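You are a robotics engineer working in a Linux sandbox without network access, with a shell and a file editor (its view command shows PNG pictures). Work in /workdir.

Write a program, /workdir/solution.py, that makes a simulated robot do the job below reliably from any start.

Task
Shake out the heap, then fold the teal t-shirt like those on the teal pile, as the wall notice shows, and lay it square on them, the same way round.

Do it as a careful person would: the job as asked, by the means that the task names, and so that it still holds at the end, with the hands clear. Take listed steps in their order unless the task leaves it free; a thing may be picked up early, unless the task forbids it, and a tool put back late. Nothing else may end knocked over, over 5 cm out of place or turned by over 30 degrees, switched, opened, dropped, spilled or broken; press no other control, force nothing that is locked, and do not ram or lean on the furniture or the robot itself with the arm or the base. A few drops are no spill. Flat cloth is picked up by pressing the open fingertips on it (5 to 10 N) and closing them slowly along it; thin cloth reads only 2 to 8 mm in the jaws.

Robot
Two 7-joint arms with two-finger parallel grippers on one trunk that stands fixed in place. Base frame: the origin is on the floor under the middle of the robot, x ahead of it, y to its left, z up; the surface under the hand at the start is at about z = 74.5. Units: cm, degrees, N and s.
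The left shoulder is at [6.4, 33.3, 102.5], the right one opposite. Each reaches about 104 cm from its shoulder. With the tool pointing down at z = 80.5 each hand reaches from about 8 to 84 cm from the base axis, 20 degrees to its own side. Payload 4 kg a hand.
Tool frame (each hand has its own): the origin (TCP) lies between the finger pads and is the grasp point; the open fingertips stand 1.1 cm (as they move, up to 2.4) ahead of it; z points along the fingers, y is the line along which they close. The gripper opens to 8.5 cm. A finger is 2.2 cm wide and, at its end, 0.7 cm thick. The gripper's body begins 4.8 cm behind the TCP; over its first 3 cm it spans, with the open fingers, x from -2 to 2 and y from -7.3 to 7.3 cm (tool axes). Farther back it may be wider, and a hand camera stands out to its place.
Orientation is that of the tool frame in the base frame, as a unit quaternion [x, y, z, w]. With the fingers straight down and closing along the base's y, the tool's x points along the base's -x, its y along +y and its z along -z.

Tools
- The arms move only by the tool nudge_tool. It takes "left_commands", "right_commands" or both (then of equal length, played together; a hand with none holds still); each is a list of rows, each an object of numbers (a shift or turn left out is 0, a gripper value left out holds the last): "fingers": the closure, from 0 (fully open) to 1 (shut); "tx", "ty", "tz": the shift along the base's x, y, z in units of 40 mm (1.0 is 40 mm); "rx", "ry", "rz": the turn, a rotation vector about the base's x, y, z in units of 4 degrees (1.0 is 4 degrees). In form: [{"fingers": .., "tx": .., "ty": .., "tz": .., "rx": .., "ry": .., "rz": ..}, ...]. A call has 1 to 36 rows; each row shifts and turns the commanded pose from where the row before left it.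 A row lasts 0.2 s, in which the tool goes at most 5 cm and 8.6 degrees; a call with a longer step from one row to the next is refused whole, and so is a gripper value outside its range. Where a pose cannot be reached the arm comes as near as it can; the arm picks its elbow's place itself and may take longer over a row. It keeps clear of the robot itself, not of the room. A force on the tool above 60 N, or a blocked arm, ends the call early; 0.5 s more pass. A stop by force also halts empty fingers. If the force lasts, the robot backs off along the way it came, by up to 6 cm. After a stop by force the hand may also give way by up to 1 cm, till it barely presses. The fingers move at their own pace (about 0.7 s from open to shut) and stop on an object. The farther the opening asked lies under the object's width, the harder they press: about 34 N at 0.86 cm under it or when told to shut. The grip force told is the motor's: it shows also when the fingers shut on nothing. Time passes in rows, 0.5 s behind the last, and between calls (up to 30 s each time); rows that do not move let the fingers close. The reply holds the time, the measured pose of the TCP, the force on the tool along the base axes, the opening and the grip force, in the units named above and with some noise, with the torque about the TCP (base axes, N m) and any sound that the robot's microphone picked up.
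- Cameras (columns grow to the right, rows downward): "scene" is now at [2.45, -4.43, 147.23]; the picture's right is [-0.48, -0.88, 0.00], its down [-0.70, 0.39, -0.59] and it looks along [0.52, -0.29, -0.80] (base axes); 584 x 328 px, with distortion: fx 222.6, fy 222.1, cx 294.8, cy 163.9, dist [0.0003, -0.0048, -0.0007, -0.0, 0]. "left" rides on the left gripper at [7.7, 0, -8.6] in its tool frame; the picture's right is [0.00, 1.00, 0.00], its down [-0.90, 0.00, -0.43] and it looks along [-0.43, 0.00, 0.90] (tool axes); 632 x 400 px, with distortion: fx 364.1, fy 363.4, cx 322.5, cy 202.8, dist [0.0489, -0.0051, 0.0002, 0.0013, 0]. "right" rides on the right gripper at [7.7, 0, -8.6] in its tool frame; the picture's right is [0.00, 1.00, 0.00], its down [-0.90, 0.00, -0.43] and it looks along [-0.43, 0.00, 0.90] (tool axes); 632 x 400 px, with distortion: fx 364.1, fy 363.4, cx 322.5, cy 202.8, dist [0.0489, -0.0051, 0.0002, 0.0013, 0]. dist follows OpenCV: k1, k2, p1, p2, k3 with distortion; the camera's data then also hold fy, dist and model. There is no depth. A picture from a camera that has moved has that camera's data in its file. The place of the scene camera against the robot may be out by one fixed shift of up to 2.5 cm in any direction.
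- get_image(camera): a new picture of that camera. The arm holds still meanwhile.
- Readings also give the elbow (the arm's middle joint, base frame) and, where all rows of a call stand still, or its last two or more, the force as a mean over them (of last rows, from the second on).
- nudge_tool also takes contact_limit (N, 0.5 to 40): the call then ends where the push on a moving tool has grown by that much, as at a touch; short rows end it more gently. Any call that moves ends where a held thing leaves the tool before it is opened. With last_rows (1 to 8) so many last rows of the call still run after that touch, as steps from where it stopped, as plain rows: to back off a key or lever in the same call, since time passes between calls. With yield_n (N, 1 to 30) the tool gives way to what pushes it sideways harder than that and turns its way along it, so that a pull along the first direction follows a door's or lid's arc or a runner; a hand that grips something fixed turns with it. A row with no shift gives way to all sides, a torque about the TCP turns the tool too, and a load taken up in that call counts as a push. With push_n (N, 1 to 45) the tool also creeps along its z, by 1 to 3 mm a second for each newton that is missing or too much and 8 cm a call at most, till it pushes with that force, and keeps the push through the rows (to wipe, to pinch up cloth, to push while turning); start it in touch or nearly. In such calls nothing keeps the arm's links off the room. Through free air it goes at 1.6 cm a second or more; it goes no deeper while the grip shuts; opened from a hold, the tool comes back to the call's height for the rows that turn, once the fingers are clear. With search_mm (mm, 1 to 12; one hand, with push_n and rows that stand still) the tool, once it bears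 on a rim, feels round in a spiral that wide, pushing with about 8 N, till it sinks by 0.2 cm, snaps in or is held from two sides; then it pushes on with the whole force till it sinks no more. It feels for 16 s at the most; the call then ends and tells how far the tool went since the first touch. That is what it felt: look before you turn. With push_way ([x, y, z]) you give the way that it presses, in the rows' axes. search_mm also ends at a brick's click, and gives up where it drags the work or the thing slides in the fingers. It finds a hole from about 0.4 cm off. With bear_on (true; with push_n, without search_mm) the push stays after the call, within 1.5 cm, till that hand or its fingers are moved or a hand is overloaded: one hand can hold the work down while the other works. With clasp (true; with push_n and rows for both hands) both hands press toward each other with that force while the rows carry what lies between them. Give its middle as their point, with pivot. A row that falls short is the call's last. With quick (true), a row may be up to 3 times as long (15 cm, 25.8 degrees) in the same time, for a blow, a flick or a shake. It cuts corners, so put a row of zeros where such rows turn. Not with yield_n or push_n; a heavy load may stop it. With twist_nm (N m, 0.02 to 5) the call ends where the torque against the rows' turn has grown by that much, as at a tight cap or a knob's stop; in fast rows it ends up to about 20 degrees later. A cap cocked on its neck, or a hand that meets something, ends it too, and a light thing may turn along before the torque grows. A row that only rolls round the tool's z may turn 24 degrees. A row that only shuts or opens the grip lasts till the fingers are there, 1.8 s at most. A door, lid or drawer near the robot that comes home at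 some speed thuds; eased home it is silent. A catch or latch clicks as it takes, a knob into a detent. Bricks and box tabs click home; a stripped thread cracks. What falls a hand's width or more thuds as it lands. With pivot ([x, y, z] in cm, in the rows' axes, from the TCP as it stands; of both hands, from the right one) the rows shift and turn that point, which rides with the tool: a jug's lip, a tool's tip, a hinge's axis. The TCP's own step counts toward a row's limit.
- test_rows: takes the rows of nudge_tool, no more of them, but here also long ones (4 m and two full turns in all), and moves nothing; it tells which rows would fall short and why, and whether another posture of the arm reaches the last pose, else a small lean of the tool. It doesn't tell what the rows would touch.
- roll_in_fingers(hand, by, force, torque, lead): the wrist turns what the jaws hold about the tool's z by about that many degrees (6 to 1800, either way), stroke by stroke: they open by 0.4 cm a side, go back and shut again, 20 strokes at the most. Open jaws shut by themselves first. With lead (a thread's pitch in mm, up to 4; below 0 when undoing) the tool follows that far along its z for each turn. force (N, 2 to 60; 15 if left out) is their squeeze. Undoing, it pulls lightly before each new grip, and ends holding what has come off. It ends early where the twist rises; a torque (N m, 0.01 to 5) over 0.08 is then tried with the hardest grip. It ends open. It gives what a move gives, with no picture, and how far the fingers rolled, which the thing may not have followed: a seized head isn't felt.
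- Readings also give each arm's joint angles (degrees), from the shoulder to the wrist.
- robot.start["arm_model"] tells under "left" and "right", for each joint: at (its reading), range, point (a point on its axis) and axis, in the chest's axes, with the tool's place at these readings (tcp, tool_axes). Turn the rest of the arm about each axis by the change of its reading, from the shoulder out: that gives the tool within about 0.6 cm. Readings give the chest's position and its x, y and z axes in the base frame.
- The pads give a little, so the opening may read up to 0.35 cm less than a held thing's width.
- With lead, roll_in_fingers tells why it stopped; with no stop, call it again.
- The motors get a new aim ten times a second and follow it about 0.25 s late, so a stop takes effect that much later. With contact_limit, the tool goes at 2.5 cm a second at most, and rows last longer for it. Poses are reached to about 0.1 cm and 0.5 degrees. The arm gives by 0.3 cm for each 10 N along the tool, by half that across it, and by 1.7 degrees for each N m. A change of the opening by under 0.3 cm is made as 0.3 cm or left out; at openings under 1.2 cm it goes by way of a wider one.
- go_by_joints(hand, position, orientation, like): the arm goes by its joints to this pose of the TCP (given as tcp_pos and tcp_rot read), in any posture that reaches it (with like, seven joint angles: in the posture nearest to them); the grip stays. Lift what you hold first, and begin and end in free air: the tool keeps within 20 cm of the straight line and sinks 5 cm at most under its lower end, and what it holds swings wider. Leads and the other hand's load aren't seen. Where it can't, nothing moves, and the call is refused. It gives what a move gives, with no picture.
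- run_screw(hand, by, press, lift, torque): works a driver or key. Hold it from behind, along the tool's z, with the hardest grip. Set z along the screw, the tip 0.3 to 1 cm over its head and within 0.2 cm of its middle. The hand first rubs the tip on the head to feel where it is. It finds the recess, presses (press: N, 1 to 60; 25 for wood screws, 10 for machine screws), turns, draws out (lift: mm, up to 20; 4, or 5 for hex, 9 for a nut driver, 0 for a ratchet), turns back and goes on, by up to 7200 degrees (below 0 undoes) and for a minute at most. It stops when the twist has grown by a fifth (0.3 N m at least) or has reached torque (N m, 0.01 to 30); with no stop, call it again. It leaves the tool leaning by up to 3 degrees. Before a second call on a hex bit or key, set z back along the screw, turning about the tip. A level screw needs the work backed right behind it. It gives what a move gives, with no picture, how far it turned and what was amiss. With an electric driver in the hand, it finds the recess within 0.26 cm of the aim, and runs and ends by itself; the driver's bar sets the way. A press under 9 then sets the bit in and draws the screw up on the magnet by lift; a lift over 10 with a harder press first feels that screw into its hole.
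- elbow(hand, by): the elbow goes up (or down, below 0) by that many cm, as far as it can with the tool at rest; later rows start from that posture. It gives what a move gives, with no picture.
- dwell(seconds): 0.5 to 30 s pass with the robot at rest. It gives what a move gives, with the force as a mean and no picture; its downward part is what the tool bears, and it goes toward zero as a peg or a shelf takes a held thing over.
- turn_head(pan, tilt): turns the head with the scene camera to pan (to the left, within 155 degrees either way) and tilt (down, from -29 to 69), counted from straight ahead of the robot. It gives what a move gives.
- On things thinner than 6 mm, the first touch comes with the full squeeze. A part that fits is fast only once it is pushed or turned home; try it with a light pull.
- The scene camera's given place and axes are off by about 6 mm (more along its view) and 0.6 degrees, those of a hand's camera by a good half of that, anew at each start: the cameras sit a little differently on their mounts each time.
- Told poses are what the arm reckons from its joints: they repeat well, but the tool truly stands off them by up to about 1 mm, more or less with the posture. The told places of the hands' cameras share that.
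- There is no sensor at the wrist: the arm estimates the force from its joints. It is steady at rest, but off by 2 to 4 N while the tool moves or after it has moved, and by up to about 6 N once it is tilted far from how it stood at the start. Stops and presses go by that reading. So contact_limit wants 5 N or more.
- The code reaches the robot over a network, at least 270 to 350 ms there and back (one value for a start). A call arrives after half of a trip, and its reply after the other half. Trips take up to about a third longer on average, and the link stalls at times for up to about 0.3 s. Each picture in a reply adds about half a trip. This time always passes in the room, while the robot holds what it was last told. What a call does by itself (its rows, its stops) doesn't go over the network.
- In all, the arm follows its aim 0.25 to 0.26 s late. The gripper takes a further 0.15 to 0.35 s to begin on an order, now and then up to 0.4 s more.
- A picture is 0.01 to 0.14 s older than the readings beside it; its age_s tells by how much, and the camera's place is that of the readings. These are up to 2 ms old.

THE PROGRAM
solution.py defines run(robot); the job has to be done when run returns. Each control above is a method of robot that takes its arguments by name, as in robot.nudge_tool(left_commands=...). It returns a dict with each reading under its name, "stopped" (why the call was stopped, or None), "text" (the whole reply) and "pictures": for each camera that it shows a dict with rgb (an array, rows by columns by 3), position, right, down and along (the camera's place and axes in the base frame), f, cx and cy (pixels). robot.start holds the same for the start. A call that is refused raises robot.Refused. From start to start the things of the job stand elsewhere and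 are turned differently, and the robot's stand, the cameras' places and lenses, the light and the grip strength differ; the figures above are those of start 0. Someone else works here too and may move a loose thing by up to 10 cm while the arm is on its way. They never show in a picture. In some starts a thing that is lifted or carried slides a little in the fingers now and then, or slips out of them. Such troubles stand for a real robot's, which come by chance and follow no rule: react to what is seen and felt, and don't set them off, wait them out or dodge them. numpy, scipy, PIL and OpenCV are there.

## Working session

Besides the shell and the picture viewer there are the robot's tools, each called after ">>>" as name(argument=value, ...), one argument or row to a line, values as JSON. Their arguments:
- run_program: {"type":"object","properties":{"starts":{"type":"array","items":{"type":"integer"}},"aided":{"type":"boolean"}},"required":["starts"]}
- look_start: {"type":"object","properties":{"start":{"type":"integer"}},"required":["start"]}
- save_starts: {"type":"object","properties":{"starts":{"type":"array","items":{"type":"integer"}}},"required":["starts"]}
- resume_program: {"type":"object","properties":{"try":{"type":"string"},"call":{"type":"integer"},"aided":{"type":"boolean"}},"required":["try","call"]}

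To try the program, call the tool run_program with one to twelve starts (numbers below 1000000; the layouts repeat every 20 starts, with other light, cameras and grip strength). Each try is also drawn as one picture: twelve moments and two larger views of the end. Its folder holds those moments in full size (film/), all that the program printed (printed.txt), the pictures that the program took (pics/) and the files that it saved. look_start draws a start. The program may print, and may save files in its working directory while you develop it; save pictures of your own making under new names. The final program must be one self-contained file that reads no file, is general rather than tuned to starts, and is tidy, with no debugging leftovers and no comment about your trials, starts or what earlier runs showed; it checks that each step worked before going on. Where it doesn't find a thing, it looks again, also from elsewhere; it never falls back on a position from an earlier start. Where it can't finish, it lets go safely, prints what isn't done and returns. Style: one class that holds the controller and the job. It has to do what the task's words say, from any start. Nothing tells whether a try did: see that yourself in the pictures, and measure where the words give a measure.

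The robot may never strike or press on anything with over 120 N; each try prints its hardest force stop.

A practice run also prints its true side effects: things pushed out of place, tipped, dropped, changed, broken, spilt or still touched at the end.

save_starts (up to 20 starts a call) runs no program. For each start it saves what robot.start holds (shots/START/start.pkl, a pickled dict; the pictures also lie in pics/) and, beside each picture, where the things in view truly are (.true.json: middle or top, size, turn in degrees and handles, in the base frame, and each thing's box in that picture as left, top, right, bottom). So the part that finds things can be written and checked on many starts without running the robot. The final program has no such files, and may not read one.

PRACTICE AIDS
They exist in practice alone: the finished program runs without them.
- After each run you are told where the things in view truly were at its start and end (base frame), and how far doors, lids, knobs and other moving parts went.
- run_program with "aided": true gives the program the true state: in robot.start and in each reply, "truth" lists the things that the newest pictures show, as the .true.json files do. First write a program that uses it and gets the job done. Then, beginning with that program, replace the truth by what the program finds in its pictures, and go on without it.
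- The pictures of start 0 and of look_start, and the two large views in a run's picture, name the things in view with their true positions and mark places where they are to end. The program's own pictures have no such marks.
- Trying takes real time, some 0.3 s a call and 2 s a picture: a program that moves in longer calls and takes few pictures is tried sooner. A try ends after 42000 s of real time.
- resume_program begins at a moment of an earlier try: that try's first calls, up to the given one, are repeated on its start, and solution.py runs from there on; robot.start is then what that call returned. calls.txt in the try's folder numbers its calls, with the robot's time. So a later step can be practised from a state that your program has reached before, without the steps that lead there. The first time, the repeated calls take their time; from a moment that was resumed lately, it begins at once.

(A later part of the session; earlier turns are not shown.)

```bash
cd /workdir/runs; for k in 67 73 76 77 78 79 80 81 82 83 84 85; do echo "=== $k"; grep -E "pinch<lay_by_a_side|draw_taut|^#[0-9]+\[.*\] lay_to_the_right|pinch<spread" 032_start$k/log.txt | grep -v "g[4-7]\.[0-9]*$" | sed 's/ q[-0-9,]*//g; s/<lay_to_the_right//; s/|[0-9]*\]/]/' | cut -c1-150 | head -24; done
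```

```text
=== 67
#15[45.5] pinch<spread_by_the_ends(12) L[-27.9  59.6   0.4] F[-3  1  4] g6.60
#16[48.6] pinch<spread_by_the_ends(9) L[-27.7  59.6   1.8] F[-1  1  0] g0.76
#20[63.9] pinch<lay_by_a_side(14) R[-20.1  76.8  -0. ] F[ 1 -2  8] g5.61
#21[66.3] pinch<lay_by_a_side(8) R[-19.7  76.6   1.3] F[ 0 -1  1] g0.49
#22[68.6] draw_taut(7) L[-28.   52.1  24.1] F[-2  6  0] g0.69 R[-20.2  93.7  30.1] F[ 0 -2 -2] g0.49
#23[69.6] draw_taut(1) L[-27.9  52.2  24.2] F[-2  8  0] g0.69 R[-20.1  96.2  30.1] F[-1 -5 -2] g0.49
#24[72.9] lay_to_the_right<lay_by_a_side(12) L[-32.2  44.9  57.9] F[-4  9  2] g0.69 R[-41.8  87.3  69.6] F[ 3 -6 -5] g0.49
#59[173.6] pinch<spread_by_the_ends(11) L[-26.8  75.5   1. ] F[-3  2  5] g6.57
#60[176.8] pinch<spread_by_the_ends(9) L[-26.4  75.5   2.4] F[-3  2  0] g0.69
#64[191.1] pinch<lay_by_a_side(14) R[-10.4  87.1  -0.1] F[ 0 -1  7] g5.64
#65[193.6] pinch<lay_by_a_side(8) R[-10.1  86.9   1.5] F[-2  1 -1] g0.53
#66[196.1] draw_taut(7) L[-27.9  52.   24. ] F[-2  2  2] g0.69 R[-20.   96.3  30. ] F[ 1  0 -2] g0.53
#67[197.3] draw_taut(1) L[-28.  52.  24.] F[-2  3  2] g0.69 R[-19.9  99.1  30. ] F[ 2  1 -2] g0.53
#68[198.4] draw_taut(1) L[-28.   52.1  24. ] F[-2  2  2] g0.69 R[-20.1 101.4  30. ] F[ 3 -2 -2] g0.53
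#69[201.7] lay_to_the_right<lay_by_a_side(12) L[-32.  45.  58.] F[-2  3  2] g0.69 R[-41.9  93.2  69.5] F[ 3 -2 -4] g0.49
#81[231.6] draw_taut(7) L[-28.2  52.   24.1] F[-2  3  1] g0.33 R[-20.   96.   30.1] F[ 1  1 -3] g0.40
#82[233.4] draw_taut(1) L[-27.9  52.   24. ] F[-2  3  1] g0.33 R[-20.   98.7  29.9] F[ 2 -1 -3] g0.40
#83[236.7] lay_to_the_right<fold_sides(12) L[-32.   45.   58.2] F[-5  4  1] g0.33 R[-42.   90.2  69.6] F[ 3 -2 -5] g0.40
#105[301.9] draw_taut(10) L[-28.   52.1  24.1] F[-2  2  2] g0.33 R[-20.   97.2  30. ] F[ 3  1 -2] g0.49
#106[303.0] draw_taut(1) L[-28.  52.  24.] F[-1  1  3] g0.33 R[-20.1  99.8  30. ] F[ 0  0 -1] g0.49
#107[306.3] lay_to_the_right<fold_sides(12) L[-32.   45.   58.1] F[-2  5  1] g0.33 R[-41.9  91.3  69.6] F[ 3 -2 -5] g0.43
=== 73
#18[50.5] pinch<spread_by_the_ends(11) L[-32.2  61.8   0.4] F[ 0 -2  3] g6.60
#19[53.1] pinch<spread_by_the_ends(9) L[-31.9  61.9   1.9] F[ 1 -3 -2] g0.68
#23[69.4] pinch<lay_by_a_side(14) R[-15.5  77.9  -0.1] F[1 0 8] g5.60
#24[72.1] pinch<lay_by_a_side(8) R[-15.2  77.8   1.4] F[-1  0 -1] g0.40
#25[75.2] draw_taut(7) L[-28.1  52.   24. ] F[ 1  0 -2] g0.68 R[-20.   93.9  30. ] F[ 2 -1  0] g0.40
#26[77.0] draw_taut(1) L[-28.   52.1  24. ] F[ 0 -1 -1] g0.68 R[-20.   96.4  30.1] F[ 1 -2 -1] g0.40
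#27[78.0] draw_taut(1) L[-27.9  52.   24.1] F[ 1  1 -1] g0.68 R[-20.1  98.8  30. ] F[ 1 -3 -1] g0.40
#28[79.0] draw_taut(1) L[-27.9  52.1  24.1] F[ 2  4 -2] g0.68 R[-20.2 101.3  29.9] F[ 0 -6  0] g0.40
#29[82.4] lay_to_the_right<lay_by_a_side(12) L[-32.2  45.   57.8] F[-2  5  0] g0.68 R[-41.7  93.2  69.6] F[ 7 -8 -2] g0.40
#66[183.2] pinch<spread_by_the_ends(11) L[-32.6  75.1   0.9] F[-1 -2  5] g6.56
#67[186.5] pinch<spread_by_the_ends(9) L[-32.7  75.    2.2] F[-1 -2  0] g0.44
#71[201.8] pinch<lay_by_a_side(14) R[-8.5 83.9  0.1] F[ 1  1 11] g5.60
#72[204.2] pinch<lay_by_a_side(8) R[-8.1 83.7  1.3] F[1 0 1] g0.72
#73[206.5] draw_taut(7) L[-28.  52.  24.] F[ 0 -1 -2] g0.40 R[-20.   96.4  30. ] F[ 1 -1 -1] g0.68
#74[207.5] draw_taut(1) L[-28.  52.  24.] F[ 0 -1 -2] g0.40 R[-20.2  98.9  30. ] F[ 2 -1  0] g0.68
#75[208.5] draw_taut(1) L[-27.9  52.   24. ] F[ 0  1 -2] g0.40 R[-20.  101.5  30. ] F[ 1 -2  0] g0.68
#76[211.8] lay_to_the_right<lay_by_a_side(12) L[-32.1  45.1  58.1] F[-2  1 -1] g0.40 R[-42.1  93.   69.6] F[ 5 -3 -3] g0.68
#87[240.0] draw_taut(6) L[-28.1  52.1  24. ] F[-1 -1 -1] g0.32 R[-20.   99.2  30. ] F[1 1 0] g0.44
#88[241.2] draw_taut(1) L[-27.9  52.   24. ] F[-1  0 -1] g0.32 R[-19.9 101.8  30.1] F[ 1 -1  0] g0.44
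#89[244.4] lay_to_the_right<fold_sides(12) L[-32.   45.1  58.1] F[-1  0 -2] g0.32 R[-42.1  93.4  69.7] F[ 3 -1 -2] g0.44
=== 76
#17[49.6] pinch<spread_by_the_ends(21) L[-32.3  60.2   0.1] F[1 0 5] g6.55
#18[53.1] pinch<spread_by_the_ends(9) L[-32.1  60.2   2.1] F[1 0 0] g0.75
#22[70.8] pinch<lay_by_a_side(14) R[-13.   79.8   0. ] F[ 2 -2 10] g5.57
#23[74.0] pinch<lay_by_a_side(8) R[-12.6  79.7   1.3] F[-1 -2  2] g0.23
#24[76.5] draw_taut(7) L[-28.  52.  24.] F[ 0 -1  1] g0.72 R[-20.1  93.8  30. ] F[ 0 -4  0] g0.23
#25[77.5] draw_taut(1) L[-28.1  52.   24. ] F[ 0 -1  1] g0.72 R[-20.   96.4  30. ] F[-1 -4 -1] g0.23
#26[78.6] draw_taut(1) L[-27.9  52.   24. ] F[0 0 1] g0.72 R[-20.1  98.9  30. ] F[-1 -6  0] g0.23
#27[79.7] draw_taut(1) L[-28.   52.2  24.1] F[1 3 0] g0.72 R[-20.  101.4  29.9] F[ 0 -9 -1] g0.23
#28[83.0] lay_to_the_right<lay_by_a_side(12) L[-32.2  45.   57.9] F[-2  5  0] g0.72 R[-41.9  93.1  69.6] F[  0 -10  -2] g0.23
#30[87.2] lay_to_the_right<lay_by_a_side(11) R[-42.   93.5  70.1] F[-2 -3  0] g0.00
#49[152.6] pinch<spread_by_the_ends(11) L[-25.5  61.7   0.3] F[ 0 -1  6] g6.53
#50[156.1] pinch<spread_by_the_ends(9) L[-25.4  61.7   2.2] F[ 1 -1  1] g0.61
#70[219.6] pinch<spread_by_the_ends(11) L[-33.5  73.4   0.8] F[ 1 -2  5] g6.53
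#71[223.5] pinch<spread_by_the_ends(9) L[-33.4  73.3   2.4] F[3 0 1] g0.41
=== 77
#18[47.9] pinch<spread_by_the_ends(11) L[-32.3  60.8   0.3] F[0 0 6] g6.60
#19[51.4] pinch<spread_by_the_ends(9) L[-31.9  60.8   1.9] F[0 1 0] g0.65
#23[67.3] pinch<lay_by_a_side(14) R[-12.9  79.9  -0.1] F[ 1 -1  7] g5.56
#24[70.5] pinch<lay_by_a_side(8) R[-12.7  79.8   1.6] F[-1 -1 -2] g0.43
#25[73.7] draw_taut(7) L[-28.   52.   23.9] F[1 0 0] g0.60 R[-20.   93.9  29.9] F[ 0 -2 -1] g0.43
#26[75.5] draw_taut(1) L[-28.   52.1  24.1] F[2 0 0] g0.60 R[-20.1  96.4  30.1] F[ 1 -2  0] g0.43
#27[76.5] draw_taut(1) L[-28.  52.  24.] F[2 1 0] g0.60 R[-20.1  98.8  29.9] F[ 0 -3 -2] g0.43
#28[77.5] draw_taut(1) L[-27.9  52.1  24.1] F[2 4 0] g0.60 R[-20.1 101.4  30.1] F[-1 -3 -1] g0.43
#29[80.8] lay_to_the_right<lay_by_a_side(12) L[-32.2  45.   58. ] F[ 1  5 -1] g0.60 R[-41.9  93.1  69.5] F[ 3 -8 -2] g0.48
=== 78
#17[48.9] pinch<spread_by_the_ends(10) L[-32.5  67.7   0.5] F[-1  1  6] g6.56
#18[52.3] pinch<spread_by_the_ends(9) L[-32.2  67.8   2.3] F[ 1 -1  3] g0.61
#22[67.5] pinch<lay_by_a_side(14) R[-6.1 83.9 -0.1] F[ 0 -1  8] g5.57
#23[70.1] pinch<lay_by_a_side(8) R[-5.8 83.9  1.5] F[ 1  2 -2] g0.51
#24[72.4] draw_taut(7) L[-28.  52.  24.] F[-1  1  0] g0.48 R[-20.   96.4  30. ] F[ 1  2 -1] g0.51
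#25[73.7] draw_taut(1) L[-28.1  52.   24. ] F[-1  0  1] g0.48 R[-20.  99.  30.] F[ 1  3 -4] g0.51
#26[74.8] draw_taut(1) L[-27.9  52.   24. ] F[-2  1  1] g0.48 R[-20.  101.4  30. ] F[ 0 -1 -3] g0.51
#27[78.0] lay_to_the_right<lay_by_a_side(12) L[-32.   45.   58.1] F[-1  1  1] g0.48 R[-42.   93.1  69.6] F[ 1  1 -4] g0.51
=== 79
#18[47.8] pinch<spread_by_the_ends(10) L[-31.6  66.7   0.6] F[-1  0  4] g6.56
#19[51.0] pinch<spread_by_the_ends(9) L[-31.2  66.9   2.3] F[-1 -1  1] g0.56
#23[67.2] pinch<lay_by_a_side(14) R[-9.3 82.4 -0. ] F[ 0 -2  8] g5.57
#24[69.7] pinch<lay_by_a_side(8) R[-9.  82.4  1.4] F[ 0 -2  0] g0.40
#25[72.1] draw_taut(7) L[-27.9  52.1  24. ] F[ 1 -1 -1] g0.45 R[-20.   93.8  30. ] F[-1 -1  0] g0.40
#26[73.2] draw_taut(1) L[-28.   51.9  24. ] F[ 0 -2 -1] g0.45 R[-20.1  96.3  30.1] F[-1 -4 -2] g0.40
#27[74.2] draw_taut(1) L[-28.1  52.   24. ] F[ 0 -2  0] g0.45 R[-20.   99.   29.9] F[-2 -1 -1] g0.40
#28[75.3] draw_taut(1) L[-27.9  52.   24. ] F[ 0 -1  0] g0.45 R[-19.9 101.4  30. ] F[-1 -3 -1] g0.40
#29[78.6] lay_to_the_right<lay_by_a_side(12) L[-32.1  45.   58.1] F[ 0  1 -1] g0.45 R[-41.9  93.2  69.7] F[-1 -5 -3] g0.40
#31[82.9] lay_to_the_right<lay_by_a_side(11) L[-32.   45.   58.8] F[ 0 -2 -1] g0.00
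#54[151.3] pinch<spread_by_the_ends(11) L[-20.6  67.7   0.4] F[0 0 5] g6.53
#55[154.5] pinch<spread_by_the_ends(9) L[-20.4  67.9   2.4] F[-1  0  0] g0.35
#59[169.5] pinch<lay_by_a_side(14) R[-5.7 85.4  0. ] F[-1 -1  9] g5.60
#60[171.9] pinch<lay_by_a_side(8) R[-5.2 85.2  1.3] F[-1 -1 -1] g0.51
#61[174.3] draw_taut(7) L[-28.1  52.   24. ] F[ 0  0 -1] g0.32 R[-20.   99.   30.1] F[-2 -2  0] g0.45
#62[175.6] draw_taut(1) L[-28.1  52.1  24.1] F[ 0 -1  0] g0.32 R[-19.9 101.4  30. ] F[-1 -3 -2] g0.45
#63[178.8] lay_to_the_right<lay_by_a_side(12) L[-31.9  45.   58.1] F[ 1 -2 -2] g0.32 R[-42.1  93.1  69.6] F[-2 -5 -2] g0.45
#74[208.2] draw_taut(7) L[-28.  52.  24.] F[ 0 -1 -2] g0.24 R[-20.  99.  30.] F[-2 -2 -1] g0.35
#75[209.3] draw_taut(1) L[-27.9  52.   23.9] F[-1 -1 -2] g0.24 R[-20.1 101.5  30. ] F[-1 -2  0] g0.35
#76[212.6] lay_to_the_right<fold_sides(12) L[-32.   45.   58.1] F[ 2 -1 -2] g0.24 R[-41.9  93.2  69.6] F[-2 -3 -3] g0.35
#98[275.6] draw_taut(10) L[-27.9  52.   24. ] F[-1 -1  0] g0.48 R[-20.  103.6  30. ] F[-1 -2 -1] g0.40
#99[279.7] lay_to_the_right<fold_sides(12) L[-32.1  45.   58.2] F[ 0 -1 -2] g0.48 R[-42.   95.4  69.5] F[-1 -5 -1] g0.40
=== 80
#17[46.7] pinch<spread_by_the_ends(10) L[-29.3  66.7   0.4] F[ 0 -2  4] g6.55
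#18[49.8] pinch<spread_by_the_ends(9) L[-29.   66.7   2.4] F[ 0 -1  0] g0.53
#22[65.9] pinch<lay_by_a_side(14) R[-10.   83.1  -0. ] F[0 1 8] g5.59
#23[68.3] pinch<lay_by_a_side(8) R[-9.5 83.1  1.4] F[1 0 0] g0.43
#24[71.3] draw_taut(7) L[-28.   52.   23.9] F[0 0 0] g0.48 R[-20.   93.9  29.9] F[0 2 1] g0.41
#25[72.3] draw_taut(1) L[-28.  52.  24.] F[0 0 0] g0.48 R[-20.1  96.3  30.1] F[-1  2  2] g0.41
#26[73.5] draw_taut(1) L[-28.  52.  24.] F[ 0 -1 -1] g0.48 R[-20.   98.9  30. ] F[0 3 1] g0.41
#27[74.5] draw_taut(1) L[-28.1  52.   24. ] F[ 0  0 -1] g0.48 R[-20.1 101.5  30. ] F[-1  1  2] g0.41
#28[78.4] lay_to_the_right<lay_by_a_side(12) L[-31.9  45.   58.1] F[-1  0  0] g0.48 R[-41.9  93.1  69.6] F[0 1 2] g0.41
=== 81
#17[49.0] pinch<spread_by_the_ends(11) L[-30.2  60.7   0.2] F[-1  1  4] g6.57
#18[51.7] pinch<spread_by_the_ends(9) L[-30.   60.8   2.1] F[-1  1  0] g0.63
#22[68.1] pinch<lay_by_a_side(14) R[-12.   82.8  -0.1] F[0 0 7] g5.61
#23[70.5] pinch<lay_by_a_side(8) R[-11.7  82.9   1.4] F[ 0  0 -2] g0.92
#24[72.5] pinch<lay_by_a_side(2) R[-11.9  83.    2. ] F[-1 -1 -1] g0.36
#25[74.9] draw_taut(7) L[-28.  52.  24.] F[-2  0  0] g0.59 R[-20.   93.8  29.9] F[ 0 -1  0] g0.36
#26[75.9] draw_taut(1) L[-28.   52.1  24. ] F[-2  1  0] g0.59 R[-19.9  96.4  30. ] F[-1  0  0] g0.36
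#27[77.0] draw_taut(1) L[-27.9  52.   24. ] F[0 1 0] g0.59 R[-20.1  98.9  30.1] F[-1 -1  0] g0.36
#28[78.1] draw_taut(1) L[-28.1  52.   24. ] F[-1  2  1] g0.59 R[-20.  101.4  30. ] F[-2 -1 -2] g0.36
#29[81.3] lay_to_the_right<lay_by_a_side(12) L[-32.1  45.   58.1] F[-3  4  1] g0.59 R[-42.   93.1  69.6] F[-2 -2 -2] g0.36
=== 82
#18[52.0] pinch<spread_by_the_ends(11) L[-33.5  63.7   0.5] F[-1  3  6] g6.60
#19[55.9] pinch<spread_by_the_ends(9) L[-33.3  63.8   2.1] F[0 2 0] g0.55
#43[122.6] pinch<spread_by_the_ends(11) L[-33.   65.7   0.5] F[0 2 4] g6.56
#44[125.4] pinch<spread_by_the_ends(9) L[-32.8  65.8   2.1] F[0 1 1] g0.48
#64[192.3] pinch<spread_by_the_ends(13) L[-35.   79.7   1.8] F[0 1 2] g6.56
#66[196.1] pinch<spread_by_the_ends(9) L[-34.9  79.6   1.6] F[0 0 8] g0.35
#67[197.4] pinch<spread_by_the_ends(8) L[-34.9  79.6   1.5] F[1 0 9] g0.35
#68[198.6] pinch<spread_by_the_ends(7) L[-34.8  79.6   1.5] F[ 0  1 10] g0.35
#69[199.7] pinch<spread_by_the_ends(6) L[-34.8  79.7   1.5] F[ 0  1 12] g0.35
#70[200.7] pinch<spread_by_the_ends(5) L[-34.8  79.7   1.5] F[ 0  0 12] g0.35
#71[202.0] pinch<spread_by_the_ends(4) L[-34.8  79.6   1.5] F[ 0  3 13] g0.35
#72[203.0] pinch<spread_by_the_ends(3) L[-34.8  79.6   1.5] F[ 0  3 14] g0.35
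#73[204.1] pinch<spread_by_the_ends(2) L[-34.8  79.6   1.4] F[ 0  3 15] g0.35
#74[205.4] pinch<spread_by_the_ends(1) L[-34.8  79.6   1.6] F[ 0  0 12] g0.35
#79[225.5] pinch<lay_by_a_side(14) R[-6.5 85.2  0.1] F[ 1 -2 10] g5.63
#80[228.7] pinch<lay_by_a_side(8) R[-6.  85.3  1.3] F[ 0 -1 -1] g0.53
#81[231.7] draw_taut(7) L[-28.1  52.   23.8] F[0 2 1] g0.35 R[-20.   99.   29.8] F[ 1 -2 -1] g0.53
#82[232.8] draw_taut(1) L[-27.9  52.   24.1] F[0 4 1] g0.35 R[-20.  101.3  30.1] F[ 1 -4 -3] g0.53
#83[236.0] lay_to_the_right<lay_by_a_side(12) L[-32.1  45.   58.1] F[0 7 0] g0.35 R[-42.   92.9  69.7] F[ 1 -5 -3] g0.53
#94[267.0] draw_taut(7) L[-28.  52.  24.] F[-2  1  1] g0.29 R[-20.   91.9  29.9] F[ 0 -1 -2] g0.40
#95[268.1] draw_taut(1) L[-28.1  52.   24. ] F[-1  2  1] g0.29 R[-20.1  94.4  30.1] F[ 0 -2 -1] g0.40
#96[272.1] lay_to_the_right<fold_sides(12) L[-32.  45.  58.] F[-1  3  0] g0.29 R[-42.   85.9  69.5] F[ 0 -2 -4] g0.40
=== 83
#19[49.5] pinch<spread_by_the_ends(11) L[-27.7  64.4   0.2] F[1 0 3] g6.56
#21[53.7] pinch<spread_by_the_ends(9) L[-27.5  64.5   1.5] F[0 0 1] g0.65
#25[68.4] pinch<lay_by_a_side(14) R[-10.5  86.   -0.1] F[2 0 7] g5.58
#26[71.5] pinch<lay_by_a_side(8) R[-10.3  85.8   1.5] F[ 1 -2  1] g0.41
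#27[73.8] draw_taut(7) L[-28.1  52.   23.9] F[1 2 0] g0.65 R[-20.   96.4  30. ] F[ 0  0 -2] g0.41
#28[74.9] draw_taut(1) L[-27.9  52.1  24.1] F[2 2 1] g0.65 R[-19.9  98.9  30. ] F[ 1  0 -1] g0.41
#29[75.9] draw_taut(1) L[-28.1  52.   24. ] F[2 0 2] g0.65 R[-20.1 101.4  30.1] F[-1  0  0] g0.41
#30[79.2] lay_to_the_right<lay_by_a_side(12) L[-32.  45.  58.] F[ 1 -1  3] g0.65 R[-41.9  93.2  69.6] F[-1  2  0] g0.41
=== 84
#47[132.8] pinch<spread_by_the_ends(11) L[-27.1  63.9   0.4] F[-1  0  7] g6.59
#48[135.8] pinch<spread_by_the_ends(9) L[-27.1  63.9   2.1] F[0 0 1] g0.50
#73[204.3] pinch<spread_by_the_ends(12) L[-24.2  77.4   1. ] F[0 1 6] g6.55
#74[207.4] pinch<spread_by_the_ends(9) L[-23.7  77.5   2.6] F[1 0 2] g0.58
#78[221.9] pinch<lay_by_a_side(14) R[-12.1  83.9   0.1] F[ 1 -3 10] g5.65
#79[224.3] pinch<lay_by_a_side(8) R[-11.5  83.6   1.2] F[ 0 -2 -1] g0.76
#80[226.5] draw_taut(7) L[-28.   52.   23.9] F[1 0 1] g0.50 R[-20.1  93.9  30. ] F[ 1 -1 -2] g0.76
#81[227.6] draw_taut(1) L[-28.   52.1  24.1] F[0 0 2] g0.50 R[-20.   96.4  30. ] F[ 1 -1 -1] g0.76
#82[228.6] draw_taut(1) L[-28.  52.  24.] F[-1  2  2] g0.50 R[-20.   98.9  30.1] F[-1 -4  0] g0.76
#83[229.6] draw_taut(1) L[-28.   52.2  24.1] F[0 5 1] g0.50 R[-20.1 101.3  29.9] F[ 0 -3 -1] g0.76
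#84[232.8] lay_to_the_right<lay_by_a_side(12) L[-32.1  45.   58. ] F[-1  5  2] g0.50 R[-41.9  93.1  69.6] F[ 1 -2 -1] g0.76
#96[261.8] draw_taut(6) L[-28.   52.1  23.9] F[-1  0  2] g0.25 R[-20.   98.2  29.8] F[ 1  0 -2] g0.36
#97[265.8] lay_to_the_right<fold_sides(12) L[-32.   44.9  58.1] F[0 0 1] g0.25 R[-42.   89.8  69.8] F[-1  0 -2] g0.36
#118[324.6] draw_taut(9) L[-28.   52.1  24. ] F[-2  0  1] g0.40 R[-20.1 103.8  29.9] F[ 0 -2 -1] g0.36
#119[328.6] lay_to_the_right<fold_sides(12) L[-32.   45.1  58.1] F[-2  3  2] g0.40 R[-42.   95.6  69.7] F[-1  0 -1] g0.36
=== 85
#16[45.9] pinch<spread_by_the_ends(10) L[-31.1  66.1   0.6] F[ 1 -1  7] g6.55
#17[49.1] pinch<spread_by_the_ends(9) L[-30.9  66.3   2.1] F[ 2 -2  1] g0.41
#21[63.9] pinch<lay_by_a_side(14) R[-10.5  82.8  -0. ] F[3 0 5] g5.60
#22[66.4] pinch<lay_by_a_side(8) R[-10.2  82.7   1.3] F[ 0  1 -4] g0.43
#23[68.7] draw_taut(7) L[-28.   52.   23.9] F[-1 -1  1] g0.41 R[-20.   93.8  29.9] F[ 4 -1 -6] g0.41
#24[69.9] draw_taut(1) L[-28.   52.1  24.1] F[-1 -1  2] g0.41 R[-20.   96.4  30.1] F[ 3  0 -6] g0.41
#25[71.0] draw_taut(1) L[-28.  52.  24.] F[0 0 2] g0.41 R[-20.   98.9  30.1] F[ 3 -1 -7] g0.41
#26[72.1] draw_taut(1) L[-27.9  52.   24. ] F[1 2 3] g0.41 R[-20.  101.5  30. ] F[ 5 -2 -5] g0.41
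#27[75.4] lay_to_the_right<lay_by_a_side(12) L[-32.1  45.   58.1] F[0 3 1] g0.41 R[-41.9  93.1  69.6] F[ 6 -2 -8] g0.41
```

```bash
cd /workdir; ls dev/src; wc -l dev/src/*
```

```text
a_base.py
b_ctl.py
c_grip.py
d1_open.py
d2_fold.py
e_pile.py
f_stack.py
g_job.py
z_run.py
  376 dev/src/a_base.py
  162 dev/src/b_ctl.py
   54 dev/src/c_grip.py
   95 dev/src/d1_open.py
  127 dev/src/d2_fold.py
   66 dev/src/e_pile.py
  128 dev/src/f_stack.py
   95 dev/src/g_job.py
    4 dev/src/z_run.py
 1107 total
```

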